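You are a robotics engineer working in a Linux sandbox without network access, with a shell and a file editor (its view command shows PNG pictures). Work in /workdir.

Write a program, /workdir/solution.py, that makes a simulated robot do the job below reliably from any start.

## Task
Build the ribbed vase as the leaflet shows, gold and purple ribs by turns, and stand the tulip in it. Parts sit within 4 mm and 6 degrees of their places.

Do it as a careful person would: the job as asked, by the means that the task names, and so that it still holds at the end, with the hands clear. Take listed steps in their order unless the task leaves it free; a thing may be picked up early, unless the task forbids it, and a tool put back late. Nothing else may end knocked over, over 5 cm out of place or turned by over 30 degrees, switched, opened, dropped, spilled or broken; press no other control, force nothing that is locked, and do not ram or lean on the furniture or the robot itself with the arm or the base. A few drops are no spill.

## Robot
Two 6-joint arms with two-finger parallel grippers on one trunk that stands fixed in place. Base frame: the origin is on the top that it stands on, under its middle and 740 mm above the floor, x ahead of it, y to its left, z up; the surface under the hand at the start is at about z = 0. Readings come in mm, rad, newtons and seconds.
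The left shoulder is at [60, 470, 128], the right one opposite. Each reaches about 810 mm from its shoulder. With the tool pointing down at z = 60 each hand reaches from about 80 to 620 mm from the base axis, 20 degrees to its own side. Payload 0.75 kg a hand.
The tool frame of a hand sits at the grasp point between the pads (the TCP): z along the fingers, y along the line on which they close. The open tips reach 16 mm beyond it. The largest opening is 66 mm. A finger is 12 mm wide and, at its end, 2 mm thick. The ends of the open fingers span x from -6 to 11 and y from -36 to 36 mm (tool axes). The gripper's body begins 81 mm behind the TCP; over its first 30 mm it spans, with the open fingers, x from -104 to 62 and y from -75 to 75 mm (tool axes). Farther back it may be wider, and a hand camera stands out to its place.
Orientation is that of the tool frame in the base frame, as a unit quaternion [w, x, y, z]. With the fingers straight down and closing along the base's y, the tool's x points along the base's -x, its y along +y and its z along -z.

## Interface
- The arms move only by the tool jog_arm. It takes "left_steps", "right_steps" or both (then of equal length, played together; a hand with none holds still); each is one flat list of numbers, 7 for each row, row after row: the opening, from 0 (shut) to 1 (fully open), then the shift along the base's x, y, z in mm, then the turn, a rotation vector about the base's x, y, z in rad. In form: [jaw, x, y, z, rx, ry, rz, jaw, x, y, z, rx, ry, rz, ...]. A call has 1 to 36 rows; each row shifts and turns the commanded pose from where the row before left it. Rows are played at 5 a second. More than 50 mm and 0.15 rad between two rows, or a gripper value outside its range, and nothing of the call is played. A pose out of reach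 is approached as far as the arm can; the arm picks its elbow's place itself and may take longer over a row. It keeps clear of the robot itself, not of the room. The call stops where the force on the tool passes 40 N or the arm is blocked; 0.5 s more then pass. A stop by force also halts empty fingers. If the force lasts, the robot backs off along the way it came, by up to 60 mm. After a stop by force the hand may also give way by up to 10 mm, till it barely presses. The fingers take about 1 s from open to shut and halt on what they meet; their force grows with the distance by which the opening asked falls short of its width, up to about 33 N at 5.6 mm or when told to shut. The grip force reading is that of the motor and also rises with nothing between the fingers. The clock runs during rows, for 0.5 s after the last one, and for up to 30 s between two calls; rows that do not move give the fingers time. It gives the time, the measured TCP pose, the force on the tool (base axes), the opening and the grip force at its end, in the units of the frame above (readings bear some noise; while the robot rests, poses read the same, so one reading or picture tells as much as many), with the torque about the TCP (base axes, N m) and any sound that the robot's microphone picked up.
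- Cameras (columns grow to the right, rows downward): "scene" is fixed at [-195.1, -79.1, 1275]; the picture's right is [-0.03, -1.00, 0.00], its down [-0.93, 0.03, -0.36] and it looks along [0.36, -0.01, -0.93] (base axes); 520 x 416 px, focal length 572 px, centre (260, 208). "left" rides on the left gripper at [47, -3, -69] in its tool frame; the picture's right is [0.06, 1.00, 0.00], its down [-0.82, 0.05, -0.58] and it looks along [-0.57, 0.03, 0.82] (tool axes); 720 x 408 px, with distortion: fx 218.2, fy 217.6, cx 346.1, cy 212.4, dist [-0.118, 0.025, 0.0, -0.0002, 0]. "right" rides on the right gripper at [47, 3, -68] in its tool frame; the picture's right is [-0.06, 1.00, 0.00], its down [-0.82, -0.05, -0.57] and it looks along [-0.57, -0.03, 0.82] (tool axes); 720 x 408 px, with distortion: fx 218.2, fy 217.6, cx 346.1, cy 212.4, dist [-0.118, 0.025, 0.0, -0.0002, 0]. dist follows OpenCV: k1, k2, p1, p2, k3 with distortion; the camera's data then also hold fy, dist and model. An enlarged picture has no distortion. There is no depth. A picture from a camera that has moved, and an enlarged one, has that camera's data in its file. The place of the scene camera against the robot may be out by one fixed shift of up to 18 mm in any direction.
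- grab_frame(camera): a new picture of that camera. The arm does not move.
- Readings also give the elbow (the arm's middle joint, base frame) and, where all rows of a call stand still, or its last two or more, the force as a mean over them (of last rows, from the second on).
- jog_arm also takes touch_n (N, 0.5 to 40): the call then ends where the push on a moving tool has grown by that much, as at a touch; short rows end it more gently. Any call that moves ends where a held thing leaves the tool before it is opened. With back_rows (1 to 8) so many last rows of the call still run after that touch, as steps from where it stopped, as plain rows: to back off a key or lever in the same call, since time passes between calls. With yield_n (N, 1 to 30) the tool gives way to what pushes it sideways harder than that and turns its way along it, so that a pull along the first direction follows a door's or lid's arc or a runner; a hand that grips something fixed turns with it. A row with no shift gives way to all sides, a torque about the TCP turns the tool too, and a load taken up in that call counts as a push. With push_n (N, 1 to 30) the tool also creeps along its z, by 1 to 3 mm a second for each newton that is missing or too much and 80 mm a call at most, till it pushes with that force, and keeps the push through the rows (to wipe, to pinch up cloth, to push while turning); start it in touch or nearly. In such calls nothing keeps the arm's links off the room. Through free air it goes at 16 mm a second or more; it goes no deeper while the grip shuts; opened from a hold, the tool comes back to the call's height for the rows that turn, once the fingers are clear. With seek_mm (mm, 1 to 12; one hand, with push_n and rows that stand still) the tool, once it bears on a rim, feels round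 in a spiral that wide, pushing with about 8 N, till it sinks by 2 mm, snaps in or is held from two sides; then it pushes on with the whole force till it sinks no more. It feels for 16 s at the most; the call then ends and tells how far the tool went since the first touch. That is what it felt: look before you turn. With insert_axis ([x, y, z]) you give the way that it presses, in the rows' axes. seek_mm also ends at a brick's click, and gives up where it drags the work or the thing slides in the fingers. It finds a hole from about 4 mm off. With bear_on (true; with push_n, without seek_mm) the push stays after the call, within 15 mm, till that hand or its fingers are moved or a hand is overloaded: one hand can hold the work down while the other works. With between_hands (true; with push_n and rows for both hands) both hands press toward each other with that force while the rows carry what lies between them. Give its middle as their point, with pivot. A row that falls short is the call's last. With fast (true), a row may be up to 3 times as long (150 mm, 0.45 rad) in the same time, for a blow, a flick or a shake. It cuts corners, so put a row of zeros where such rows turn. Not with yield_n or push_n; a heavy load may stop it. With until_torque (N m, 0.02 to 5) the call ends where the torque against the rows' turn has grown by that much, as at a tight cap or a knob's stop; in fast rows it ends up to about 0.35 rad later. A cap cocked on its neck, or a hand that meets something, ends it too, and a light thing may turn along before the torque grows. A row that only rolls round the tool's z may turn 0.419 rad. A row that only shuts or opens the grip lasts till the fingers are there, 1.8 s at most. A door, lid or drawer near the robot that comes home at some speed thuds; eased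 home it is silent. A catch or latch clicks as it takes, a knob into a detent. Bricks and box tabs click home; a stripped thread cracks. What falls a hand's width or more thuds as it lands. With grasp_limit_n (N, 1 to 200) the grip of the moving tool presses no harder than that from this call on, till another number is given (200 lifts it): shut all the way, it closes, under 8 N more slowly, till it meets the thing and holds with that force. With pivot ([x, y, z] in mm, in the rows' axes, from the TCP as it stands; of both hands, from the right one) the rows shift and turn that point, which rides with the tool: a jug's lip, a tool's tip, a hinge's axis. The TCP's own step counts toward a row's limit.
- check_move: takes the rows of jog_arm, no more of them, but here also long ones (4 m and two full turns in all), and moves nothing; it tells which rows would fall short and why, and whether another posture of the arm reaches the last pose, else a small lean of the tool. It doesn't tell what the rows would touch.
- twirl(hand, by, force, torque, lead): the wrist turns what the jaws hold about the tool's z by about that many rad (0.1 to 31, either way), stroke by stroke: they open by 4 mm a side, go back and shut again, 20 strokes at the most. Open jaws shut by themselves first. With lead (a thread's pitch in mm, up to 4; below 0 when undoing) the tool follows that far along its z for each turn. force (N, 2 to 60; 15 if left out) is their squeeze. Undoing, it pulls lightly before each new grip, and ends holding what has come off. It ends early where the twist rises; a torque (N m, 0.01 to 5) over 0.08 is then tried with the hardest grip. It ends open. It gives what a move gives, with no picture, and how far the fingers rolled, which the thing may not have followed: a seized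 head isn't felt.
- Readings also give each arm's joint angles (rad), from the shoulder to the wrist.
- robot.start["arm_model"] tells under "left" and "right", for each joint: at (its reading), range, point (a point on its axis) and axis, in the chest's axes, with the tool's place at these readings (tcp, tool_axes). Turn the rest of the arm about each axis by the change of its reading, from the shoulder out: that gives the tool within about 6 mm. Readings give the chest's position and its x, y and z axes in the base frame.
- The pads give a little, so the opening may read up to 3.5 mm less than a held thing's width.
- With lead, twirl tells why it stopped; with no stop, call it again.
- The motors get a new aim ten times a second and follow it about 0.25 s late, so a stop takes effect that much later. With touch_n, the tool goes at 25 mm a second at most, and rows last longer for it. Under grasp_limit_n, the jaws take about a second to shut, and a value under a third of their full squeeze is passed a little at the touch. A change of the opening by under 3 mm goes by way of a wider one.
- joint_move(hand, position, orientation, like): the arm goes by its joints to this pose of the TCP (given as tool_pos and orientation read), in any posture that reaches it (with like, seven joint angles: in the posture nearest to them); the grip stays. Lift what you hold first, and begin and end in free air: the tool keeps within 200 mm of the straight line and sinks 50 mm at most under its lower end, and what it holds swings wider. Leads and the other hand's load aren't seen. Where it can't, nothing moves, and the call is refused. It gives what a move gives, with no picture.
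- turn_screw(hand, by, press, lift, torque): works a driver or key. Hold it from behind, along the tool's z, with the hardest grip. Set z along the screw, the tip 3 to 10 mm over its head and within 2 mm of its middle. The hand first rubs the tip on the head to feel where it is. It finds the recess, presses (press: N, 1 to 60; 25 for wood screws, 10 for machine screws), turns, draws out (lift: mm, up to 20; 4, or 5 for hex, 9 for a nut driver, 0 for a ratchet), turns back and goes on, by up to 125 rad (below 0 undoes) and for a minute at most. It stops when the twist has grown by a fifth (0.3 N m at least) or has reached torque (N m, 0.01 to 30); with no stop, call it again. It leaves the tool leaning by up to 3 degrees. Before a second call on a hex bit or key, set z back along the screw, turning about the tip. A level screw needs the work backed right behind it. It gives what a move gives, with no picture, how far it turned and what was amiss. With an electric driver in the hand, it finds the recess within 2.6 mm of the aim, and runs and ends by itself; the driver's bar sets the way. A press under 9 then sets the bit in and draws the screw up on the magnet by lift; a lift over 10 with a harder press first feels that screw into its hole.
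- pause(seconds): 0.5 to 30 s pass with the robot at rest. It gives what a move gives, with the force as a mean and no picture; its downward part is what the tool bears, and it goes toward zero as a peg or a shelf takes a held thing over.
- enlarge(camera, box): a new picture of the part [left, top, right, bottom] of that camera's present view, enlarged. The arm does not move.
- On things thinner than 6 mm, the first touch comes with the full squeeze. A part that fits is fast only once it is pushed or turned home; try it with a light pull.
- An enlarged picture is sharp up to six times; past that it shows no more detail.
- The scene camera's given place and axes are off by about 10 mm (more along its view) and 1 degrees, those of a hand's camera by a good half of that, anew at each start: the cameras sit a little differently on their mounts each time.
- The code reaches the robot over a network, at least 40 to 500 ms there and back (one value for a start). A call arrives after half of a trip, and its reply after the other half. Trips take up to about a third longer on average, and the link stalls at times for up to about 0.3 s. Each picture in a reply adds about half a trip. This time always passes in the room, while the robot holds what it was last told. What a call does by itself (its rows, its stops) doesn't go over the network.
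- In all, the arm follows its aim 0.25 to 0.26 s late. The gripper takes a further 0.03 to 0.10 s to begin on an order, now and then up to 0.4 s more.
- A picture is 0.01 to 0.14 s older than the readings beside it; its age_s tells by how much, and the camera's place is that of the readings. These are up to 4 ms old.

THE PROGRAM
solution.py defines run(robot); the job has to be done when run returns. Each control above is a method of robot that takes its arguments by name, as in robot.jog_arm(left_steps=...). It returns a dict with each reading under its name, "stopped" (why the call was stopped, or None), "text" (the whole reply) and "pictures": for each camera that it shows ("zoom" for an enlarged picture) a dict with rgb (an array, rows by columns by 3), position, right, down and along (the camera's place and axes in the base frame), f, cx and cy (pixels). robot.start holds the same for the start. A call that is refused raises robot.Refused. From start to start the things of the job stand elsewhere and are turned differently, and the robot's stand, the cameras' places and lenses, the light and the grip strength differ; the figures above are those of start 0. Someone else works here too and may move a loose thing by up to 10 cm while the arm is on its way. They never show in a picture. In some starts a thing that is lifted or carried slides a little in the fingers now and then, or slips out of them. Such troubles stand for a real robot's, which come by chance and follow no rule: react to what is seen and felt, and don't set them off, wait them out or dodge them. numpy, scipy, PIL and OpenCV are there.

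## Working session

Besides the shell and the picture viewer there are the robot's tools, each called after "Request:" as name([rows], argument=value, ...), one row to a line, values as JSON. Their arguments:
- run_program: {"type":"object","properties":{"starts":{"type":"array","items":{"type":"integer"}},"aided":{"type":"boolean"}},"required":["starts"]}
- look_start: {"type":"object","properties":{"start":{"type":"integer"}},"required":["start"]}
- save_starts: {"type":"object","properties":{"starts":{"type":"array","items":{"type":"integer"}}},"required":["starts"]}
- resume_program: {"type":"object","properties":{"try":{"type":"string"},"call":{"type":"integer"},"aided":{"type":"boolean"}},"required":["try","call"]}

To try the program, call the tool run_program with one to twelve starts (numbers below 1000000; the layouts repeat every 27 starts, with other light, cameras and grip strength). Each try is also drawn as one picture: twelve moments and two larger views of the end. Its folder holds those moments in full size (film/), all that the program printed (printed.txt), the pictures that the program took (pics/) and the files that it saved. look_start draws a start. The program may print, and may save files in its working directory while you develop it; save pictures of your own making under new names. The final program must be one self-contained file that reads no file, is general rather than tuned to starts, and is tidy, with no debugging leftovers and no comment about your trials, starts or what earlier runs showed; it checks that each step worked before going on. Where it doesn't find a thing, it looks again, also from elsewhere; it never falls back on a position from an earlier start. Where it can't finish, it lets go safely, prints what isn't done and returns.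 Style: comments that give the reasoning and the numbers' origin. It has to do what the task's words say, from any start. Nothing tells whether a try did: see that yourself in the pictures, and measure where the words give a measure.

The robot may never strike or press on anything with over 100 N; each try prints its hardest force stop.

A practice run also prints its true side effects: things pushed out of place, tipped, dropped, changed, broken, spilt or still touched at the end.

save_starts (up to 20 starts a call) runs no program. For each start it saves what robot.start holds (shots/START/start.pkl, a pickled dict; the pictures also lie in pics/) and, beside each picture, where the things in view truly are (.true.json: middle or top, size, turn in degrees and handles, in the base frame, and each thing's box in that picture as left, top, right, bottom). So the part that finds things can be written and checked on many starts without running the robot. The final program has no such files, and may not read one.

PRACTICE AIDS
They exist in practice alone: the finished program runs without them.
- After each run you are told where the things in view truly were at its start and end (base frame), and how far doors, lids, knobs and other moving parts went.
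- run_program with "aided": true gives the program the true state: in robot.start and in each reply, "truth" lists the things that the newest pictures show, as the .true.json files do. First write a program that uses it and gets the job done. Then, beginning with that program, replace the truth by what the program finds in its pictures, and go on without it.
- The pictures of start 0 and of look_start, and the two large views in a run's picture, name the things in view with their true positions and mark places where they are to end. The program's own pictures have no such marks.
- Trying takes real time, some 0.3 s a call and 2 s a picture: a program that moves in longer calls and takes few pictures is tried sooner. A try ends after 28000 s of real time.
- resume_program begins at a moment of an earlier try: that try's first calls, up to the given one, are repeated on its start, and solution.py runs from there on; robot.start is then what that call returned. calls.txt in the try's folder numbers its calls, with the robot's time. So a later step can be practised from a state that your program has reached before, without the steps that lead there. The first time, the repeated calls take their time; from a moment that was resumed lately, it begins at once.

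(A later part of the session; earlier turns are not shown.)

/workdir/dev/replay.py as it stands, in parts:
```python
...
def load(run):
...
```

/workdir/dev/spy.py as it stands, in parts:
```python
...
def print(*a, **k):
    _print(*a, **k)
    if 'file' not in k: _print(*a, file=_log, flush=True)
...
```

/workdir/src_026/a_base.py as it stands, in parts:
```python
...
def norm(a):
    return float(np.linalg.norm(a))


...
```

```bash
cd /workdir; cat > /tmp/t3.py <<'E'
import pickle,numpy as np
np.set_printoptions(precision=1,suppress=True,linewidth=220)
O=pickle.load(open('/tmp/fa.pkl','rb')); print(len(O),sorted({o['run'] for o in O}))
for o in O:
    o['sd']=np.sqrt(np.diag(o['cov'])[:3].sum()); o['sl']=np.linalg.norm(o['s']*[1,1,200]); o['dp']=np.linalg.norm(o['d'][:3]*[1,1,.6]); o['dr']=np.degrees(np.linalg.norm(o['d'][3:]))
P=[o for o in O if o['n']>8]
for lo,hi in ((0,.3),(.3,.6),(.6,1),(1,1.5),(1.5,2.5),(2.5,99)):
    Q=[o for o in P if lo<=o['sd']<hi]
    print(lo,hi,len(Q),'slide',np.percentile([o['sl'] for o in Q],[50,90,99,100]),'dp',np.percentile([o['dp'] for o in Q],[50,90,99,100]),'dr',np.percentile([o['dr'] for o in Q],[50,90,99,100]))
for o in P:
    if o['sl']>2.8 or o['dr']>1: print(o['run'],o['side'],f"t{o['t']:.0f} n{o['n']} sd {o['sd']:.1f}",o['cam'],o['d']*[1,1,1,57,57,57],o['s']*[1,1,200])
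print('survey'); Q=[o for o in O if o['n']<=8]
for n in range(3,9):
    Q=[o for o in O if o['n']==n]; print(n,len(Q),np.percentile([o['dp'] for o in Q],[50,90,100]),np.percentile([o['dr'] for o in Q],[50,90,100]),np.percentile([o['sl'] for o in Q],[50,90,100]),np.percentile([o['sd'] for o in Q],[50,90,100]))
E
python3 /tmp/t3.py
```

```text
2270 ['021_start41', '021_start52', '021_start59', '023_start100', '023_start102', '023_start104', '024_start100', '024_start105', '024_start107', '026_start108', '026_start110', '027_start111', '027_start114', '027_start117']
0 0.3 1146 slide [ 0.6  2.1 22.  45. ] dp [ 0.8  2.3 10.1 17.5] dr [ 0.1  0.3  5.6 12.5]
0.3 0.6 452 slide [ 0.7  9.1 22.1 22.2] dp [ 1.   9.5 10.2 10.4] dr [0.2 0.5 5.6 5.6]
0.6 1 244 slide [ 0.7  9.9 22.2 22.2] dp [ 1.2  9.5 10.5 10.7] dr [0.2 0.7 5.6 5.6]
1 1.5 117 slide [ 0.7 15.1 22.2 22.5] dp [ 1.5 10.  11.  11.3] dr [0.2 2.6 5.5 5.5]
1.5 2.5 82 slide [ 0.7  9.1 22.2 22.5] dp [ 2.1  9.6 12.6 12.7] dr [0.3 1.2 5.5 5.5]
2.5 99 42 slide [ 1.2 18.3 25.6 28.4] dp [ 2.7 10.4 11.8 12.1] dr [0.3 2.2 3.3 3.3]
021_start41 left t184 n13 sd 1039.2 [-162.   187.4   32.5] [  7.   -7.4 -24.5   0.2  -2.3   0.9] [ 7.  -7.4  3.2]
021_start41 right t1116 n78 sd 1.0 [-160.1  -43.3  263.8] [ 2.6 -7.1 -0.7  0.8  0.2  0.7] [ 1.1 -1.   0.5]
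021_start52 left t550 n37 sd 3.0 [271.9 216.  203.3] [ 2.7  1.7  0.3  0.   0.  -0.2] [ 2.4  1.5 -0.7]
021_start59 left t238 n13 sd 1039.2 [-160.7  188.3   32.2] [  5.7  -8.3 -24.2  -0.1  -1.7  -0.5] [ 5.7 -8.3 -1.6]
021_start59 left t790 n37 sd 2.3 [ 49.9 196.  345.5] [ 0.4 -7.1  2.8  1.1 -0.  -0. ] [ 0.7 -0.4 -0.1]
023_start100 right t152 n9 sd 0.2 [  2.7 -28.9 227. ] [-6.5 -9.8  0.1  0.2  0.1 12.4] [-6.9 -9.3 43.4]
023_start100 right t168 n9 sd 0.2 [  1.9 -29.7 227.2] [-6.5 -9.9  0.1  0.2  0.2 12.4] [-6.9 -9.4 43.4]
023_start100 right t168 n9 sd 0.1 [  1.9 -29.8 227.2] [-7.1 -8.9  0.4 -0.   0.1 12.4] [-7.2 -8.9 43.4]
023_start100 right t329 n9 sd 0.2 [-161.7  -37.3  204. ] [-2.9 -2.7 -0.4 -0.1 -0.2 12.4] [-2.4 -2.8 43.5]
023_start100 left t457 n9 sd 0.2 [ 59.9 282.  198.1] [ 2.9 -4.6  0.5  0.3 -0.1 11.9] [ 3.3 -4.1 41.6]
023_start100 left t466 n11 sd 5.9 [-51.1 185.8 194.6] [-5.5 -1.7  1.3 -0.7 -2.1 -0.1] [ 1.5 -4.1 -0.2]
023_start100 left t478 n13 sd 0.2 [  0.7 125.8 199.9] [ 0.4  3.8  0.   0.1 -0.3  0.3] [1.  4.  0.8]
023_start100 left t517 n21 sd 0.5 [ 47.2 144.4 286.1] [ 0.9  2.3 -0.2  0.1  0.2  0.1] [-0.   2.8  0.5]
023_start104 left t1443 n71 sd 3.8 [122.4 211.8 357.7] [-1.1  6.2 -8.8 -1.   0.2  0.4] [-1.7  0.9  1. ]
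024_start100 right t101 n9 sd 0.3 [-64.3  81.3 267.2] [ 4.6 -5.8  0.1  0.1 -0.  -5.4] [  4.8  -5.6 -19.1]
024_start100 right t128 n9 sd 0.4 [   3.6 -111.8  229.2] [ 5.1  8.6  0.3  0.  -0.1 -5.6] [  5.4   8.6 -19.5]
024_start100 left t146 n9 sd 0.6 [ 75.2 209.3 284.3] [-3.9  1.1  0.7 -0.3 -0.4 -4.9] [ -1.7  -0.4 -17.4]
024_start100 right t146 n9 sd 0.4 [   3.2 -111.8  230.3] [ 5.2  8.4  0.1  0.  -0.1 -5.6] [  5.5   8.5 -19.5]
024_start100 right t146 n9 sd 0.1 [   3.2 -111.8  230.3] [ 5.1  8.3  0.3  0.  -0.1 -5.6] [  5.2   8.3 -19.6]
024_start100 right t155 n9 sd 0.5 [   4.  -111.8  276.3] [ 4.8  8.8  0.6 -0.  -0.2 -5.5] [  5.4   8.7 -19.4]
024_start100 left t164 n11 sd 0.8 [-136.4  186.5  334.6] [-5.2 -0.1 -0.5 -0.2 -0.5 -0.5] [-3.  -0.8 -1.8]
024_start100 left t172 n13 sd 0.4 [155.7 207.6 256.9] [ 3.3  3.7 -0.9 -0.1  0.   0.5] [3.2 3.5 1.8]
024_start100 right t172 n9 sd 0.6 [   4.1 -112.1  276.5] [ 4.9  8.6  0.6  0.  -0.1 -5.5] [  5.4   8.6 -19.4]
024_start100 right t172 n9 sd 0.2 [   4.1 -112.1  276.5] [ 4.9  8.5  0.9  0.  -0.1 -5.6] [  5.1   8.4 -19.5]
024_start100 right t180 n9 sd 0.8 [   3.7 -111.8  322.4] [ 5.2  8.6  0.6  0.  -0.1 -5.5] [  5.9   8.8 -19.3]
024_start100 left t189 n17 sd 1.0 [-134.3  182.   375.6] [-4.4 -0.8 -0.8 -0.2 -0.3 -0.5] [-2.8 -2.  -1.8]
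024_start100 left t197 n19 sd 0.9 [154.1 209.4 303. ] [ 2.6  4.1  0.5 -0.1  0.   0.8] [2.6 3.6 2.7]
024_start100 right t197 n9 sd 0.8 [   4.  -111.7  322.3] [ 5.1  8.7  0.7  0.  -0.1 -5.5] [  5.8   8.9 -19.3]
024_start100 right t197 n9 sd 0.2 [   4.  -111.7  322.3] [ 5.2  8.7  1.2  0.  -0.1 -5.6] [  5.4   8.6 -19.5]
024_start100 right t293 n9 sd 0.3 [   0.2 -114.   221.7] [ 4.8  8.7  0.2  0.1 -0.1 -5.5] [  5.1   8.8 -19.4]
024_start100 left t306 n23 sd 0.5 [-191.4  133.4  275.7] [-4.4  4.  -1.2 -0.  -0.  -0.7] [-4.3  3.8 -2.4]
024_start100 left t316 n25 sd 0.6 [ 71.3 210.8 275.4] [ 2.5  0.4 -0.1 -0.  -0.1  0.4] [2.8 0.3 1.5]
024_start100 right t316 n9 sd 0.3 [  -0.  -115.   222.6] [ 4.7  8.8  0.4  0.  -0.1 -5.6] [  5.    8.9 -19.5]
024_start100 right t316 n9 sd 0.1 [  -0.  -115.   222.7] [ 4.7  8.7  0.4  0.  -0.1 -5.6] [  4.8   8.7 -19.6]
024_start100 right t324 n9 sd 0.5 [   0.8 -114.5  260.4] [ 4.7  9.   0.7  0.  -0.1 -5.5] [  5.1   9.1 -19.4]
024_start100 right t347 n9 sd 0.5 [   0.6 -114.1  262.5] [ 5.   8.7  0.5  0.  -0.1 -5.5] [  5.3   8.8 -19.4]
024_start100 right t347 n9 sd 0.1 [   0.6 -114.1  262.5] [ 4.8  8.5  0.8  0.  -0.1 -5.6] [  4.9   8.5 -19.6]
024_start100 right t355 n9 sd 0.7 [   1.3 -113.3  300.4] [ 4.9  8.8  0.8  0.  -0.1 -5.5] [  5.4   8.9 -19.3]
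024_start100 right t372 n9 sd 0.7 [   0.7 -113.5  303. ] [ 5.2  9.2  0.9 -0.  -0.1 -5.5] [  5.6   9.1 -19.4]
024_start100 right t372 n9 sd 0.2 [   0.7 -113.5  303.1] [ 5.   8.9  1.1  0.  -0.1 -5.6] [  5.2   8.9 -19.5]
024_start100 right t381 n9 sd 1.1 [  -0.4 -114.9  347.3] [ 5.1  8.9  0.9  0.1 -0.  -5.4] [  5.3   9.4 -19.1]
024_start100 right t401 n9 sd 1.5 [   0.7 -112.6  388.5] [ 7.   9.5  1.6 -0.   0.2 -5.5] [  5.8   9.4 -19.1]
024_start100 right t422 n9 sd 1.9 [   0.9 -111.3  428.8] [ 8.2  9.5  1.7 -0.1  0.3 -5.4] [  6.2   9.3 -18.9]
024_start100 right t444 n9 sd 0.3 [  -0.4 -116.7  222.2] [ 4.6  8.7  0.4  0.  -0.1 -5.6] [  4.8   8.8 -19.5]
024_start100 right t463 n9 sd 0.3 [  -0.9 -117.3  222.6] [ 4.6  9.   0.4  0.  -0.1 -5.6] [  4.9   9.  -19.5]
024_start100 right t463 n9 sd 0.1 [  -0.9 -117.3  222.6] [ 4.5  8.8  0.6  0.  -0.1 -5.6] [  4.6   8.7 -19.6]
024_start100 right t471 n9 sd 0.5 [  -0.6 -117.7  261. ] [ 4.4  9.1  0.4  0.  -0.1 -5.6] [  4.8   9.2 -19.5]
024_start100 right t493 n9 sd 0.5 [  -1.1 -118.4  262.2] [ 4.5  9.   0.4  0.  -0.1 -5.6] [  4.9   9.1 -19.4]
024_start100 right t493 n9 sd 0.1 [  -1.1 -118.4  262.2] [ 4.4  8.8  0.7  0.  -0.1 -5.6] [  4.6   8.7 -19.6]
024_start100 right t501 n9 sd 0.7 [  -0.8 -118.8  301. ] [ 4.   9.3  0.6 -0.  -0.1 -5.5] [  4.6   9.1 -19.4]
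024_start100 right t519 n9 sd 0.7 [  -1.5 -118.7  302.2] [ 4.3  9.2  0.6  0.  -0.2 -5.5] [  5.    9.2 -19.3]
024_start100 right t519 n9 sd 0.2 [  -1.5 -118.7  302.3] [ 4.3  8.9  1.   0.  -0.2 -5.6] [  4.5   8.8 -19.4]
024_start100 right t528 n9 sd 1.0 [  -1.7 -118.9  343.8] [ 4.6  9.6  0.6  0.  -0.1 -5.5] [  5.2   9.7 -19.2]
024_start100 right t546 n9 sd 1.4 [  -2.5 -119.5  384.4] [ 3.9  9.9  0.8 -0.  -0.2 -5.5] [  5.2   9.7 -19.2]
024_start100 right t567 n9 sd 1.9 [  -1.7 -118.   425.2] [ 6.4  8.7  1.4  0.1  0.1 -5.4] [  5.4   9.6 -18.9]
024_start100 right t590 n9 sd 0.3 [  -0.5 -116.4  222.1] [ 4.6  8.7  0.3  0.1 -0.1 -5.6] [  4.9   8.9 -19.5]
024_start100 right t609 n9 sd 0.3 [  -1.  -116.8  223.3] [ 4.7  8.8  0.3  0.  -0.1 -5.6] [  5.    8.9 -19.5]
024_start100 right t609 n9 sd 0.1 [  -1.  -116.8  223.4] [ 4.6  8.6  0.4  0.  -0.1 -5.6] [  4.8   8.6 -19.6]
024_start100 right t617 n9 sd 0.5 [  -0.9 -117.1  262.1] [ 4.6  9.1  0.6  0.  -0.1 -5.5] [  5.    9.2 -19.4]
024_start100 right t637 n9 sd 0.5 [  -2.1 -117.9  262.7] [ 4.6  9.2  0.3  0.  -0.1 -5.6] [  5.1   9.3 -19.4]
024_start100 right t637 n9 sd 0.1 [  -2.1 -117.9  262.7] [ 4.5  9.   0.6  0.  -0.1 -5.6] [  4.7   9.  -19.6]
024_start100 right t646 n9 sd 0.7 [  -1.9 -117.7  300.7] [ 4.4  9.3  0.6  0.  -0.1 -5.5] [  5.1   9.3 -19.4]
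024_start100 right t660 n9 sd 0.7 [  -1.8 -118.   302.6] [ 4.9  9.5  0.9  0.  -0.1 -5.5] [  5.2   9.5 -19.4]
024_start100 right t660 n9 sd 0.2 [  -1.8 -118.   302.7] [ 4.6  9.2  1.1  0.  -0.1 -5.6] [  4.8   9.1 -19.5]
024_start100 right t669 n9 sd 1.0 [  -1.5 -118.2  344.6] [ 4.2  9.8  0.5  0.  -0.2 -5.5] [  5.1   9.7 -19.3]
024_start100 right t687 n9 sd 1.5 [  -2.6 -118.3  387. ] [ 5.2  9.3  1.   0.  -0.  -5.5] [  5.4   9.6 -19.1]
024_start100 right t707 n9 sd 2.1 [  -2.5 -116.8  428.4] [ 8.  -9.8  2.  -0.1  0.3 -5.5] [  5.7 -10.5 -19.1]
024_start100 right t730 n9 sd 0.3 [  -0.  -116.8  222.8] [ 4.5  8.8  0.1  0.  -0.1 -5.6] [  4.8   8.9 -19.5]
024_start100 right t749 n9 sd 0.3 [  -0.6 -117.4  223.1] [ 4.5  8.9  0.3  0.  -0.1 -5.6] [  4.8   8.9 -19.5]
024_start100 right t749 n9 sd 0.1 [  -0.6 -117.5  223.1] [ 4.4  8.8  0.5  0.  -0.1 -5.6] [  4.6   8.7 -19.6]
024_start100 right t758 n9 sd 0.5 [  -0.9 -118.3  261.2] [ 4.5  9.   0.3  0.1 -0.1 -5.5] [  5.    9.2 -19.4]
024_start100 right t780 n9 sd 0.5 [  -1.4 -118.2  262.8] [ 4.2  9.2  0.3  0.  -0.1 -5.5] [  4.7   9.2 -19.4]
024_start100 right t780 n9 sd 0.1 [  -1.4 -118.2  262.9] [ 4.1  9.1  0.5  0.  -0.1 -5.6] [  4.2   9.  -19.5]
024_start100 right t789 n9 sd 0.7 [  -1.1 -117.4  300.7] [ 4.6  9.1  0.6  0.  -0.1 -5.5] [  5.2   9.2 -19.3]
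024_start100 right t807 n9 sd 0.7 [  -2.3 -117.9  301.6] [ 4.5  9.3  0.6  0.  -0.1 -5.5] [  5.1   9.3 -19.4]
024_start100 right t807 n9 sd 0.2 [  -2.3 -117.9  301.6] [ 4.5  9.1  1.   0.  -0.1 -5.6] [  4.7   9.  -19.5]
024_start100 right t816 n9 sd 1.0 [  -3.4 -119.   344.9] [ 4.3  9.5  0.8  0.  -0.1 -5.5] [  5.1   9.6 -19.2]
024_start100 right t837 n9 sd 1.4 [  -2.9 -117.7  385.2] [ 4.4  9.7  0.8  0.  -0.2 -5.5] [  5.6   9.8 -19.1]
024_start100 right t858 n9 sd 2.0 [  -3.7 -117.1  426.6] [ 7.1  8.7  1.5  0.1  0.2 -5.4] [  5.4   9.8 -18.9]
024_start100 right t882 n9 sd 0.3 [  -0.3 -117.3  221.4] [ 4.5  9.   0.2  0.  -0.1 -5.6] [  4.7   9.1 -19.5]
024_start100 right t901 n9 sd 0.3 [  -0.9 -117.4  223.5] [ 4.5  9.1  0.5  0.  -0.1 -5.6] [  4.8   9.1 -19.5]
024_start100 right t901 n9 sd 0.1 [  -0.9 -117.4  223.6] [ 4.5  8.8  0.6  0.  -0.1 -5.6] [  4.6   8.8 -19.6]
024_start100 right t909 n9 sd 0.5 [  -1.1 -118.3  261.7] [ 4.2  9.1  0.3  0.  -0.2 -5.6] [  4.8   9.2 -19.5]
024_start100 right t930 n9 sd 0.5 [  -1.3 -118.4  263.2] [ 4.4  9.   0.5  0.  -0.1 -5.5] [  4.9   9.1 -19.4]
024_start100 right t930 n9 sd 0.2 [  -1.3 -118.4  263.2] [ 4.3  8.8  0.9  0.  -0.1 -5.6] [  4.5   8.7 -19.5]
024_start100 right t939 n9 sd 0.7 [  -0.9 -118.4  300.8] [ 4.3  9.3  0.7  0.  -0.2 -5.5] [  5.1   9.2 -19.3]
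024_start100 right t957 n9 sd 0.7 [  -1.5 -118.4  303.3] [ 4.6  9.3  0.6 -0.  -0.1 -5.5] [  5.1   9.2 -19.4]
024_start100 right t957 n9 sd 0.2 [  -1.5 -118.4  303.3] [ 4.4  9.   1.   0.  -0.1 -5.6] [  4.6   8.9 -19.5]
024_start100 right t966 n9 sd 1.0 [  -1.9 -119.4  346.7] [ 4.3  8.9  0.7  0.1 -0.1 -5.5] [  5.    9.5 -19.1]
024_start100 right t987 n9 sd 1.5 [  -2.3 -118.9  389.2] [ 5.1 -9.8  1.6 -0.1  0.  -5.5] [  5.1 -10.6 -19.2]
024_start100 right t1008 n9 sd 1.9 [  -1.5 -117.2  428.6] [ 6.9  9.   1.5  0.   0.2 -5.4] [  5.7   9.5 -18.9]
024_start100 right t1033 n9 sd 0.3 [   0.2 -116.7  221.1] [ 4.6  8.7  0.2  0.  -0.1 -5.6] [  4.8   8.8 -19.5]
024_start100 right t1052 n9 sd 0.3 [  -0.4 -117.5  222.3] [ 4.7  9.1  0.4  0.  -0.1 -5.6] [  5.    9.1 -19.5]
024_start100 right t1052 n9 sd 0.1 [  -0.4 -117.5  222.3] [ 4.6  9.   0.6  0.  -0.1 -5.6] [  4.7   8.9 -19.6]
024_start100 right t1061 n9 sd 0.5 [  -0.9 -118.8  260.7] [ 4.4  8.9  0.4  0.1 -0.1 -5.5] [  4.9   9.1 -19.4]
024_start100 right t1082 n9 sd 0.5 [  -1.8 -118.9  262.3] [ 4.5  9.3  0.3  0.  -0.1 -5.5] [  4.9   9.4 -19.4]
024_start100 right t1082 n9 sd 0.2 [  -1.8 -118.9  262.3] [ 4.4  9.1  0.6  0.  -0.1 -5.6] [  4.5   9.1 -19.6]
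024_start100 right t1091 n9 sd 0.7 [  -1.  -118.2  300.7] [ 4.5  9.3  0.6  0.  -0.1 -5.5] [  5.    9.4 -19.4]
024_start100 right t1110 n9 sd 0.7 [  -1.6 -118.1  302. ] [ 4.6  9.2  0.8  0.  -0.1 -5.5] [  5.    9.2 -19.3]
024_start100 right t1110 n9 sd 0.2 [  -1.6 -118.1  302.1] [ 4.5  8.9  1.1  0.  -0.1 -5.6] [  4.7   8.8 -19.5]
024_start100 right t1119 n9 sd 1.0 [  -2.5 -118.8  345.1] [ 4.5  9.6  0.8 -0.  -0.1 -5.5] [  5.3   9.5 -19.3]
024_start100 right t1141 n9 sd 1.5 [  -1.6 -117.4  386.6] [ 6.3  9.4  1.6  0.   0.1 -5.4] [  5.4   9.4 -19. ]
024_start100 right t1162 n9 sd 1.9 [  -1.3 -116.7  426.7] [ 6.3  8.5  1.3  0.1  0.1 -5.4] [  5.7   9.4 -18.9]
024_start100 right t1188 n9 sd 0.3 [  -0.4 -117.7  221.2] [ 4.5  8.9  0.2  0.  -0.1 -5.6] [  4.8   8.9 -19.5]
024_start100 right t1207 n9 sd 0.3 [  -1.  -118.1  222.7] [ 4.5  8.7  0.4  0.  -0.1 -5.6] [  4.7   8.8 -19.5]
024_start100 right t1207 n9 sd 0.1 [  -0.9 -118.2  222.8] [ 4.3  8.7  0.6  0.  -0.1 -5.6] [  4.4   8.6 -19.7]
024_start100 right t1217 n9 sd 0.5 [  -1.  -118.7  260.4] [ 4.4  9.2  0.3  0.  -0.1 -5.6] [  4.9   9.2 -19.5]
024_start100 right t1240 n9 sd 0.5 [  -1.4 -119.3  261.3] [ 4.5  8.9  0.4  0.1 -0.1 -5.5] [  4.9   9.1 -19.4]
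024_start100 right t1240 n9 sd 0.2 [  -1.4 -119.3  261.3] [ 4.3  8.9  0.8  0.  -0.1 -5.6] [  4.5   8.8 -19.6]
024_start100 right t1250 n9 sd 0.7 [  -1.5 -119.8  299.3] [ 4.2  9.5  0.4  0.  -0.2 -5.5] [  4.9   9.5 -19.4]
024_start100 right t1265 n9 sd 0.7 [  -1.8 -119.5  301.4] [ 4.2  9.1  0.7  0.  -0.1 -5.5] [  4.8   9.2 -19.4]
024_start100 right t1265 n9 sd 0.2 [  -1.8 -119.5  301.4] [ 4.1  8.9  1.2  0.  -0.1 -5.6] [  4.3   8.8 -19.5]
024_start100 right t1275 n9 sd 1.0 [  -2.8 -120.5  344.2] [ 4.2  9.9  0.9 -0.  -0.1 -5.5] [  4.8   9.6 -19.3]
024_start100 right t1292 n9 sd 1.4 [  -2.5 -120.5  385.2] [ 4.5  9.9  0.4  0.  -0.1 -5.5] [  5.3   9.9 -19.2]
024_start100 right t1314 n9 sd 2.0 [  -0.4 -117.3  424.7] [ 6.3  8.5  1.2  0.1  0.1 -5.4] [  5.4   9.2 -18.8]
024_start100 right t1338 n9 sd 0.3 [  -0.3 -117.5  221.5] [ 4.7  8.9  0.5  0.  -0.1 -5.6] [  4.9   8.9 -19.5]
024_start100 right t1358 n9 sd 0.3 [  -0.7 -117.8  223.1] [ 4.6  8.9  0.3  0.  -0.1 -5.6] [  4.9   8.9 -19.6]
024_start100 right t1358 n9 sd 0.1 [  -0.7 -117.8  223.2] [ 4.5  8.6  0.4  0.  -0.1 -5.6] [  4.6   8.6 -19.7]
024_start100 right t1368 n9 sd 0.5 [  -1.  -118.9  261.3] [ 4.4  9.3  0.5  0.  -0.1 -5.6] [  4.8   9.3 -19.4]
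024_start100 right t1390 n9 sd 0.5 [  -1.2 -119.   262.8] [ 4.3  9.5  0.5 -0.  -0.1 -5.6] [  4.8   9.3 -19.4]
024_start100 right t1390 n9 sd 0.2 [  -1.2 -119.   262.8] [ 4.3  9.1  0.8  0.  -0.1 -5.6] [  4.5   9.  -19.5]
024_start100 right t1400 n9 sd 0.7 [  -0.8 -118.7  302.5] [ 4.4  9.4  1.   0.  -0.1 -5.6] [  5.    9.4 -19.4]
024_start100 right t1416 n9 sd 0.7 [  -1.  -118.9  304. ] [ 4.7  9.3  0.6  0.  -0.1 -5.5] [  5.1   9.2 -19.3]
024_start100 right t1416 n9 sd 0.2 [  -1.  -118.9  304. ] [ 4.5  8.9  1.   0.  -0.1 -5.6] [  4.7   8.9 -19.5]
024_start107 left t210 n13 sd 0.2 [-156.9  184.7   40.1] [ 1.3 -1.2  1.7 -0.3 -0.4  0.1] [ 1.6 -1.9  1.7]
024_start107 right t1266 n77 sd 2.1 [ 102.1 -234.8  183. ] [-2.9 -3.2 -0.   0.6 -1.   0.3] [ 0.6 -1.1 -0.3]
024_start107 right t1281 n81 sd 1.9 [ 108.9 -288.9  130.5] [-1.6 -0.1 -1.2 -0.2 -1.  -0. ] [ 0.6 -0.5 -0.1]
026_start108 left t175 n13 sd 0.0 [-165.   183.7   31.1] [-10.   -3.7 -23.1   0.1  -2.4   0.6] [-10.   -3.7   4.3]
026_start108 right t226 n19 sd 3.5 [-52.4 -61.8 357.1] [-7.6  7.6  4.  -0.9 -0.8 -0.4] [-0.4  1.7  0.1]
026_start108 left t1095 n63 sd 8.2 [-38.5  48.1 407.8] [ 0.4  8.9 -3.2 -1.2  2.8 -0. ] [-19.    0.2  -0.4]
026_start108 left t1107 n63 sd 6.3 [-37.9  48.9 407.9] [-9.   7.  -2.1 -1.   1.5 -0. ] [-19.2  -0.   -0.2]
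026_start110 left t353 n27 sd 0.2 [-91.2  54.7 192.7] [-0.3 -8.2 -0.6 -0.1 -0.  -0.3] [-0.2 -8.3 -1. ]
026_start110 right t360 n19 sd 0.5 [ -52.9 -184.9  248.2] [-2.8 -7.8  0.2 -0.1 -0.2 -0.3] [-1.8 -8.5 -1. ]
026_start110 right t360 n19 sd 0.2 [ -52.9 -184.9  248.2] [-2.7 -8.6  0.4 -0.1 -0.2 -0.3] [-2.1 -8.8 -1. ]
026_start110 right t369 n19 sd 0.5 [-207.6 -121.1  247.2] [-1.9 -7.   0.3 -0.  -0.1 -0.3] [-1.7 -7.1 -1. ]
026_start110 right t369 n19 sd 0.2 [-207.7 -121.1  247.3] [-2.  -7.1  0.1 -0.1 -0.1 -0.4] [-1.9 -7.2 -1.2]
026_start110 left t369 n27 sd 0.2 [-91.5  53.1 193.7] [-0.4 -7.9 -0.6 -0.1 -0.  -0.3] [-0.3 -8.  -1.1]
026_start110 left t369 n27 sd 0.1 [-91.5  53.1 193.7] [-0.8 -8.1 -0.7 -0.1 -0.1 -0.3] [-0.7 -8.2 -1.1]
026_start110 right t369 n19 sd 0.5 [-207.6 -121.1  247.3] [-1.9 -7.1  0.2 -0.  -0.1 -0.3] [-1.7 -7.1 -1.1]
026_start110 right t369 n19 sd 0.1 [-207.6 -121.1  247.3] [-2.1 -6.9 -0.5 -0.1 -0.2 -0.3] [-1.9 -7.  -1.1]
026_start110 left t472 n27 sd 0.2 [-93.7  54.4 214.3] [-0.5 -7.7 -0.7 -0.1 -0.1 -0.3] [-0.2 -7.9 -1.2]
026_start110 right t479 n19 sd 0.3 [-107.8 -182.3  243.1] [-2.7 -7.5 -0.4  0.  -0.2 -0.3] [-2.1 -7.5 -0.9]
026_start110 right t479 n19 sd 0.2 [-107.8 -182.4  243.1] [-2.7 -8.1  0.1 -0.  -0.2 -0.3] [-2.5 -8.2 -1.1]
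026_start110 right t488 n19 sd 0.7 [-262.1  -93.6  181.3] [-2.5 -6.5 -0.8  0.1 -0.3 -0.3] [-1.7 -6.1 -1.2]
026_start110 left t488 n27 sd 0.2 [-93.6  54.9 216. ] [-0.6 -7.5 -0.7 -0.1 -0.1 -0.3] [-0.3 -7.6 -1.1]
026_start110 left t488 n27 sd 0.1 [-93.6  54.9 216.1] [-0.9 -7.7 -0.7 -0.1 -0.1 -0.3] [-0.8 -7.8 -1.1]
026_start110 left t494 n27 sd 0.3 [-93.6  55.8 260.2] [-1.2 -7.2 -0.5 -0.1 -0.2 -0.3] [-0.6 -7.6 -1.1]
026_start110 left t511 n27 sd 0.3 [-93.5  55.7 260.6] [-1.2 -7.2 -0.5 -0.1 -0.2 -0.3] [-0.6 -7.6 -1.1]
026_start110 left t511 n27 sd 0.1 [-93.5  55.8 260.6] [-1.3 -7.9 -0.3 -0.  -0.1 -0.3] [-1.2 -8.  -1. ]
026_start110 left t610 n27 sd 0.2 [-95.8  61.6 216.1] [-0.8 -7.6 -0.4 -0.1 -0.1 -0.3] [-0.6 -7.7 -1.1]
026_start110 left t627 n27 sd 0.2 [-96.2  61.4 219.4] [-0.6 -7.4 -0.6 -0.1 -0.1 -0.3] [-0.3 -7.6 -1.2]
026_start110 left t627 n27 sd 0.1 [-96.2  61.4 219.4] [-0.8 -7.8 -0.5 -0.  -0.1 -0.3] [-0.8 -7.9 -1.1]
026_start110 left t727 n27 sd 0.3 [-96.1  62.5 249.6] [-0.8 -7.2 -0.3 -0.1 -0.1 -0.4] [-0.5 -7.5 -1.2]
026_start110 left t769 n27 sd 0.2 [-99.   43.7 215.9] [-0.8 -7.3 -0.6 -0.1 -0.1 -0.3] [-0.5 -7.5 -1.1]
026_start110 left t795 n27 sd 0.2 [-99.1  44.1 216.1] [-0.8 -7.4 -0.6 -0.1 -0.1 -0.3] [-0.5 -7.6 -1.1]
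026_start110 left t795 n27 sd 0.1 [-99.1  44.1 216.1] [-0.9 -7.8 -0.6 -0.1 -0.1 -0.3] [-0.8 -7.9 -1.1]
026_start110 left t849 n27 sd 0.2 [ 46.7 148.  203.2] [ 0.4 -8.7  0.2  0.1 -0.  -0.3] [ 0.5 -8.6 -0.9]
026_start110 left t849 n27 sd 0.3 [ 46.7 148.  203.2] [ 0.5 -8.5  0.4  0.1  0.  -0.3] [ 0.5 -8.3 -1. ]
026_start110 left t854 n27 sd 0.2 [-78.3 164.4 204.2] [-0.1 -8.2 -0.1  0.1 -0.  -0.3] [-0.1 -7.9 -1.1]
026_start110 left t854 n27 sd 0.1 [-78.3 164.4 204.2] [-0.1 -7.8  0.3  0.1  0.  -0.3] [-0.2 -7.8 -1.1]
026_start110 left t913 n27 sd 1.1 [-141.   153.4  394.7] [-1.9 -6.3 -0.5 -0.1 -0.2 -0.4] [-0.5 -7.  -1.3]
027_start114 left t412 n24 sd 0.2 [-99.   57.  180.7] [-1.2  8.2 -0.9  0.  -0.  -0.3] [-1.1  8.2 -1. ]
027_start114 right t418 n28 sd 0.4 [-108.9 -174.2  249.2] [-2.4  9.  -0.6 -0.  -0.1 -0.2] [-2.1  8.8 -0.7]
027_start114 right t418 n28 sd 0.2 [-108.9 -174.2  249.2] [-2.5  8.6 -0.2 -0.1 -0.1 -0.3] [-2.3  8.5 -0.9]
027_start114 right t428 n28 sd 0.6 [-262.9  -86.6  186.4] [-1.2  9.4  0.5  0.2  0.2 -0.2] [-1.6 10.2 -1. ]
027_start114 right t428 n28 sd 0.5 [-262.8  -86.6  186.4] [-1.6  9.9  0.  -0.   0.1 -0.3] [-1.8 10.2 -1.2]
027_start114 left t428 n24 sd 0.2 [-100.4   54.6  182.6] [-1.3  8.4 -1.   0.  -0.1 -0.3] [-1.1  8.4 -1. ]
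027_start114 left t428 n24 sd 0.1 [-100.4   54.5  182.6] [-1.3  8.3 -0.9  0.1 -0.  -0.3] [-1.3  8.3 -0.9]
027_start114 right t428 n28 sd 0.7 [-262.8  -86.7  186.3] [-1.4  9.4  0.5  0.1  0.1 -0.2] [-1.8 10.2 -1. ]
027_start114 right t428 n28 sd 0.2 [-262.8  -86.7  186.3] [-1.2 -9.9 -0.3  0.   0.1 -0.3] [-1.3 -9.8 -1.1]
027_start114 left t531 n24 sd 0.3 [-103.2   59.   233.3] [-1.5  9.2 -0.6  0.  -0.1 -0.3] [-1.2  9.2 -0.9]
027_start114 right t537 n28 sd 0.5 [-109.6 -174.   279.3] [-3.   9.3 -0.6 -0.  -0.1 -0.2] [-2.6  9.1 -0.7]
027_start114 right t537 n28 sd 0.2 [-109.6 -174.1  279.3] [-2.9  9.   0.  -0.1 -0.  -0.3] [-2.8  8.9 -0.9]
027_start114 right t545 n28 sd 0.4 [-262.8  -88.3  219.9] [ -1.  -10.    0.2  -0.    0.2  -0.3] [ -1.4 -10.   -0.9]
027_start114 right t545 n28 sd 0.3 [-262.8  -88.3  219.9] [-0.7  9.5 -0.3  0.   0.1 -0.2] [-0.9  9.7 -0.8]
027_start114 right t560 n28 sd 0.4 [ -23.  -143.5  303.5] [-1.5  8.2 -0.2  0.1  0.  -0.2] [-1.6  8.3 -0.7]
027_start114 left t568 n24 sd 0.2 [-107.9   48.1  193.8] [-1.2  8.9 -0.8  0.  -0.1 -0.3] [-0.9  8.9 -0.9]
027_start114 right t577 n28 sd 0.4 [-160.1 -167.4  245.2] [-2.2  9.3 -0.4  0.  -0.  -0.2] [-2.2  9.3 -0.8]
027_start114 right t577 n28 sd 0.3 [-160.1 -167.3  245.3] [-2.4  8.6  0.1 -0.1  0.  -0.3] [-2.3  8.5 -0.9]
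027_start114 right t584 n28 sd 0.5 [  20.5 -245.8  281.1] [-2.8  9.1  0.6 -0.2 -0.1 -0.2] [-2.4  8.3 -0.8]
027_start114 right t584 n28 sd 0.3 [  20.5 -245.8  281.1] [-2.7  7.8  1.1 -0.1 -0.1 -0.2] [-2.6  7.7 -0.9]
027_start114 left t584 n24 sd 0.2 [-107.3   49.3  193.1] [-1.1  8.7 -0.8  0.1 -0.  -0.2] [-1.   8.7 -0.9]
027_start114 left t584 n24 sd 0.1 [-107.3   49.3  193.2] [-1.1  8.3 -0.7  0.1  0.  -0.2] [-1.1  8.4 -0.7]
027_start114 right t584 n28 sd 0.5 [  20.6 -245.9  281.1] [-2.9  9.2  0.6 -0.2 -0.1 -0.2] [-2.5  8.4 -0.8]
027_start114 right t584 n28 sd 0.1 [  20.6 -245.9  281.1] [-2.5  8.3  1.  -0.1 -0.  -0.2] [-2.4  8.1 -0.7]
027_start114 left t634 n24 sd 0.2 [ 46.  154.  199.8] [-0.8  8.3 -0.4 -0.1  0.  -0.2] [-0.8  8.1 -0.8]
027_start114 left t634 n24 sd 0.3 [ 46.  153.9 199.9] [-0.6  8.7 -0.3 -0.1  0.1 -0.3] [-0.7  8.6 -0.9]
027_start114 left t639 n24 sd 0.2 [-79.2 168.1 201.4] [-1.3  8.9  0.   0.  -0.  -0.3] [-1.2  9.  -0.9]
027_start114 left t639 n24 sd 0.1 [-79.2 168.1 201.5] [-1.4  9.2  0.1  0.   0.  -0.3] [-1.4  9.2 -1. ]
027_start114 right t659 n28 sd 0.7 [  99.1 -139.6  153.8] [-2.5  8.5  0.8  0.  -0.  -0.2] [-2.5  8.7 -0.6]
027_start114 right t659 n28 sd 0.4 [  99.1 -139.6  153.8] [-2.6  8.5  0.7  0.1 -0.  -0.2] [-2.5  8.8 -0.6]
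027_start114 right t682 n28 sd 3.7 [-56.7   4.6 313.9] [-2.  -9.9  2.1 -0.3 -0.1 -0.3] [ -1.  -11.4  -0.7]
027_start114 left t690 n24 sd 0.7 [-194.8  233.7  314.2] [-0.6 -9.4  0.1 -0.  -0.  -0.2] [-0.5 -9.5 -0.7]
027_start114 left t690 n24 sd 1.9 [-194.8  233.6  314.3] [-1.3 -9.3 -0.2  0.  -0.  -0.2] [-1.  -9.  -0.7]
027_start114 left t702 n24 sd 0.6 [ 80.6 235.5 311.5] [-1.3  8.2  0.5 -0.1 -0.2 -0.2] [-0.2  7.9 -0.9]
027_start114 left t708 n24 sd 1.9 [-55.7 219.7 312.1] [-0.5  9.5  1.9 -0.  -0.1 -0.4] [ 0.7  8.7 -1.6]
027_start114 left t708 n24 sd 0.8 [-55.7 219.7 312.2] [-1.3  9.6  1.8 -0.  -0.1 -0.3] [-0.8  9.6 -1.1]
027_start114 left t733 n24 sd 0.3 [ -6.5 129.2 143.8] [-1.2  8.2  0.1 -0.  -0.1 -0.2] [-0.8  8.2 -1. ]
027_start114 right t745 n28 sd 0.5 [-211.9   -7.4  247.7] [-0.8  9.5 -0.1  0.1  0.1 -0.3] [-1.1  9.9 -1. ]
027_start114 right t745 n28 sd 0.3 [-211.9   -7.4  247.7] [-1.1  9.7 -1.1  0.  -0.  -0.3] [-1.   9.7 -1. ]
027_start114 right t760 n28 sd 0.3 [185.8 -57.4 245.5] [-0.2  8.2  0.2 -0.   0.1 -0.3] [-0.4  8.1 -1. ]
027_start114 right t760 n28 sd 0.3 [185.8 -57.4 245.5] [-0.1  8.6  0.5 -0.1  0.  -0.2] [-0.4  8.4 -0.7]
027_start114 left t760 n24 sd 0.4 [ -6.  128.1 145.6] [-1.2  8.2 -0.1 -0.1 -0.1 -0.2] [-0.8  8.1 -0.9]
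027_start114 left t760 n24 sd 0.2 [ -6.  128.1 145.6] [-1.1  8.2  0.  -0.  -0.1 -0.2] [-1.   8.2 -0.9]
027_start114 right t760 n28 sd 0.3 [185.7 -57.4 245.4] [-0.1  8.2  0.3 -0.   0.1 -0.3] [-0.4  8.1 -1. ]
027_start114 right t760 n28 sd 0.1 [185.7 -57.4 245.4] [-0.1  8.5  0.2 -0.1  0.1 -0.2] [-0.1  8.4 -0.8]
027_start114 left t813 n24 sd 0.2 [-160.3   74.5  206.7] [-0.9  9.7 -0.2  0.  -0.  -0.3] [-0.8  9.7 -1. ]
027_start114 left t813 n24 sd 0.2 [-160.4   74.6  206.7] [-0.7  9.4 -0.5  0.   0.  -0.3] [-0.7  9.5 -1. ]
027_start114 left t821 n24 sd 0.3 [112.9 148.5 205.4] [-0.9  8.3 -0.6 -0.1 -0.  -0.2] [-0.8  8.  -0.7]
027_start114 left t821 n24 sd 0.2 [112.9 148.5 205.4] [-0.6  8.3 -0.8 -0.1  0.1 -0.2] [-0.7  8.2 -0.8]
027_start114 right t840 n28 sd 0.3 [  72.7 -193.3  174.3] [-2.7  8.4  0.4 -0.   0.  -0.2] [-2.7  8.4 -0.7]
027_start114 right t840 n28 sd 0.2 [  72.7 -193.3  174.3] [-2.6  8.5  0.2  0.   0.1 -0.2] [-2.7  8.5 -0.7]
027_start114 right t864 n28 sd 0.1 [111.7 -64.4 158.5] [-1.5  8.9  0.5  0.  -0.1 -0.3] [-1.4  8.9 -0.9]
027_start114 left t872 n24 sd 0.3 [205.4 233.9 206.6] [ 0.5  7.6 -0.9 -0.1 -0.  -0.2] [ 0.6  7.3 -0.8]
027_start114 left t872 n24 sd 0.5 [205.4 233.9 206.7] [ 1.3  8.  -0.5  0.  -0.  -0.3] [ 1.4  8.2 -1.2]
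027_start114 left t878 n24 sd 0.5 [ 53.5 179.2 242.9] [-0.9  8.2  0.6  0.1 -0.2 -0.3] [-0.3  8.4 -1. ]
027_start114 left t878 n24 sd 0.5 [ 53.5 179.2 243. ] [-0.1  8.5  0.4  0.1  0.  -0.3] [-0.   8.6 -1.1]
027_start114 left t878 n24 sd 0.5 [ 53.5 179.2 243. ] [-0.9  8.2  0.6  0.1 -0.2 -0.3] [-0.3  8.4 -1. ]
027_start114 left t878 n24 sd 0.1 [ 53.5 179.2 243.1] [-0.6  8.1  0.4  0.1 -0.1 -0.3] [-0.5  8.2 -0.9]
027_start114 right t878 n28 sd 0.1 [111.1 -64.3 158.7] [-1.9  8.7  0.2 -0.  -0.  -0.3] [-1.8  8.6 -1. ]
027_start114 right t878 n28 sd 0.1 [111.1 -64.3 158.7] [-1.6  8.9 -0.1 -0.   0.1 -0.2] [-1.6  8.8 -0.8]
027_start114 right t929 n28 sd 0.2 [  -3.9 -184.4  204.6] [-2.   8.8 -0.1 -0.1 -0.  -0.2] [-2.   8.6 -0.7]
027_start114 right t929 n28 sd 0.2 [  -4.  -184.5  204.6] [-2.5  8.8  0.2 -0.2 -0.1 -0.3] [-2.   8.5 -0.9]
027_start114 right t934 n28 sd 0.2 [ 119.3 -169.1  206.3] [-1.3  8.5  0.3 -0.1  0.  -0.2] [-1.3  8.3 -0.8]
027_start114 right t934 n28 sd 0.1 [ 119.3 -169.1  206.3] [-1.2  8.6  0.4 -0.1  0.  -0.2] [-1.2  8.5 -0.7]
027_start114 right t945 n28 sd 0.2 [-132.8 -256.6  176.5] [-2.3  8.3 -1.3  0.1 -0.1 -0.2] [-2.2  8.6 -0.8]
027_start114 right t945 n28 sd 0.1 [-132.8 -256.6  176.5] [-2.2  8.6 -1.3  0.1 -0.1 -0.3] [-2.2  8.7 -1. ]
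027_start114 right t967 n28 sd 0.2 [-102.3  -76.7  159.7] [-1.3  8.8 -0.5  0.1 -0.1 -0.2] [-1.1  9.  -0.6]
027_start114 left t976 n24 sd 0.4 [-107.4  170.   251.5] [-1.1  9.4  0.6  0.1  0.  -0.3] [-1.2  9.6 -1. ]
027_start114 left t976 n24 sd 0.2 [-107.4  170.   251.5] [-1.4  9.9  0.6  0.1  0.  -0.3] [-1.5 10.  -0.9]
027_start114 left t982 n24 sd 0.5 [ 59.1 149.1 247.3] [-0.7  8.7  0.  -0.1  0.  -0.2] [-0.9  8.3 -0.8]
027_start114 left t982 n24 sd 0.5 [ 59.1 149.1 247.2] [-0.5  8.8  0.8  0.   0.  -0.3] [-0.5  8.8 -1.1]
027_start114 left t982 n24 sd 0.5 [ 59.1 149.1 247.2] [-0.6  8.8  0.1 -0.1  0.1 -0.2] [-0.9  8.4 -0.8]
027_start114 left t982 n24 sd 0.1 [ 59.1 149.1 247.2] [-0.9  8.5  0.2 -0.   0.  -0.2] [-0.9  8.5 -0.8]
027_start114 right t982 n28 sd 0.2 [-102.4  -77.   159.8] [-1.3  8.8 -0.5  0.1 -0.1 -0.2] [-1.1  9.  -0.6]
027_start114 right t982 n28 sd 0.1 [-102.4  -77.   159.8] [-1.3  9.  -0.3  0.1 -0.1 -0.2] [-1.3  9.  -0.7]
027_start114 right t1036 n28 sd 0.3 [  10.7 -189.   203.2] [-2.6  8.8  0.3 -0.1 -0.  -0.2] [-2.5  8.5 -0.8]
027_start114 right t1036 n28 sd 0.2 [  10.7 -189.   203.2] [-2.5  8.5  0.4 -0.1 -0.  -0.2] [-2.4  8.3 -0.7]
027_start114 right t1045 n28 sd 0.3 [-176.2   47.8  202.3] [-1.2  9.  -0.2  0.1 -0.1 -0.2] [-1.   9.1 -0.8]
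027_start114 right t1045 n28 sd 0.1 [-176.2   47.8  202.4] [-1.2  8.4 -0.2  0.2 -0.1 -0.2] [-1.   8.7 -0.7]
027_start114 right t1069 n28 sd 0.4 [136.7  70.9 255.3] [ 0.5  9.6 -0.7 -0.2  0.2 -0.3] [-0.2  9.  -1. ]
027_start114 right t1069 n28 sd 0.1 [136.7  70.9 255.1] [-0.1  9.4 -0.  -0.2  0.  -0.2] [-0.2  9.2 -0.8]
027_start114 right t1090 n28 sd 3.8 [ 37.2 -28.9 408.3] [-9.6  5.1 -0.3  0.5 -1.2 -0.2] [-1.1  9.1 -1. ]
027_start114 left t1097 n24 sd 1.0 [-43.1 158.7 361.6] [-2.   8.9  1.   0.1 -0.1 -0.2] [-1.   9.4 -1. ]
027_start114 left t1097 n24 sd 0.7 [-43.1 158.7 361.7] [-0.5  9.2  2.   0.2  0.1 -0.3] [-1.   9.9 -0.9]
027_start114 left t1103 n24 sd 0.5 [-134.   124.2  309.4] [-1.8 -9.8 -0.6 -0.1 -0.2 -0.3] [ -1.2 -10.   -0.9]
027_start114 left t1103 n24 sd 0.5 [-134.   124.3  309.5] [-1.8 -9.9 -0.5 -0.1 -0.1 -0.3] [ -1.2 -10.1  -0.9]
027_start114 left t1103 n24 sd 0.1 [-134.   124.3  309.6] [-1.3  9.4  0.2  0.1  0.  -0.2] [-1.4  9.5 -0.8]
027_start114 right t1103 n28 sd 3.6 [ 36.3 -29.5 409.2] [-3.4  3.1 -4.9  0.9 -3.2 -0.1] [19.   9.8 -1.7]
027_start114 right t1234 n36 sd 3.9 [ 36.1 -24.1 410.3] [-9.7 -7.1 -1.5  0.9 -1.4  0.3] [ 0.2 -0.4  0.6]
027_start114 left t1241 n24 sd 1.2 [-48.8 176.  318. ] [-1.8  9.9  0.8 -0.  -0.2 -0.3] [-0.4  9.9 -1.2]
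027_start114 left t1241 n24 sd 1.4 [-48.8 176.  318. ] [-1.3  9.7  2.2  0.2  0.  -0.2] [-1.1 10.5 -0.9]
027_start114 left t1248 n24 sd 1.2 [124.2 199.2 328.2] [ 0.2  7.8  0.8 -0.  -0.  -0.2] [ 0.2  7.7 -0.6]
027_start114 left t1248 n24 sd 1.8 [124.2 199.2 327.9] [ 0.2  8.4  1.6  0.1 -0.  -0.3] [ 0.6  8.4 -1. ]
027_start114 left t1248 n24 sd 1.2 [124.2 199.2 327.8] [-0.3  7.4  1.3  0.1 -0.1 -0.2] [ 0.2  7.6 -0.6]
027_start114 left t1248 n24 sd 0.2 [124.2 199.2 327.8] [-0.1  7.8  0.6  0.  -0.  -0.2] [ 0.   7.9 -0.7]
027_start114 right t1248 n36 sd 2.8 [ 35.4 -24.3 412. ] [-1.8 -2.9 -7.3  0.3 -3.2  0.2] [20.1 -0.1 -0.3]
027_start114 left t1258 n24 sd 1.0 [ 19.8 177.4 353.8] [-0.9  8.2  1.3  0.1 -0.1 -0.3] [-0.4  8.8 -0.9]
027_start114 left t1258 n24 sd 3.2 [ 19.7 177.5 353.9] [-0.4  8.2  2.9  0.3  0.1 -0.2] [-1.9  9.6 -0.4]
027_start114 left t1263 n24 sd 0.9 [-117.7  124.6  363.3] [-2.  -9.6  0.  -0.1 -0.1 -0.3] [-1.2 -9.8 -1. ]
027_start114 left t1263 n24 sd 0.9 [-117.7  124.6  363.3] [-2.1 -9.5 -0.1 -0.1 -0.2 -0.3] [-1.3 -9.8 -1. ]
027_start114 left t1263 n24 sd 0.2 [-117.7  124.6  363.3] [-1.6  9.5  0.8  0.1 -0.  -0.2] [-1.6  9.7 -0.9]
027_start114 right t1263 n39 sd 4.7 [ 53.  -28.4 456.4] [ 4.8  9.  -3.   1.3 -2.   0.3] [20.3 19.9  0.7]
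027_start114 left t1269 n24 sd 0.9 [-76.2 150.2 360.1] [-1.9  9.9  0.4 -0.  -0.1 -0.2] [-1.3  9.8 -0.8]
027_start114 left t1275 n24 sd 2.2 [ 69.3 175.  365.3] [ 0.3  6.4  2.3  0.3  0.1 -0.3] [-0.3  7.6 -0.9]
survey
3 28 [2.2 3.7 4.7] [0.4 0.5 0.6] [1.1 1.9 2.4] [0.6 0.7 0.8]
4 28 [1.  1.5 1.9] [0.1 0.3 0.5] [0.6 1.  1.2] [0.5 0.5 0.5]
5 28 [1.  1.5 2.3] [0.2 0.3 0.4] [0.8 1.3 2.1] [0.5 0.6 0.6]
6 28 [1.7 2.5 3.4] [0.3 0.5 0.6] [0.6 1.1 1.2] [0.4 0.5 0.6]
7 45 [ 1.8 10.  10.4] [ 0.3 12.5 12.5] [ 1.5 44.4 44.7] [0.3 0.7 1.3]
8 28 [1.  1.9 6.2] [ 0.2  0.3 12.3] [ 0.6  1.5 43.4] [0.2 0.3 0.3]
```

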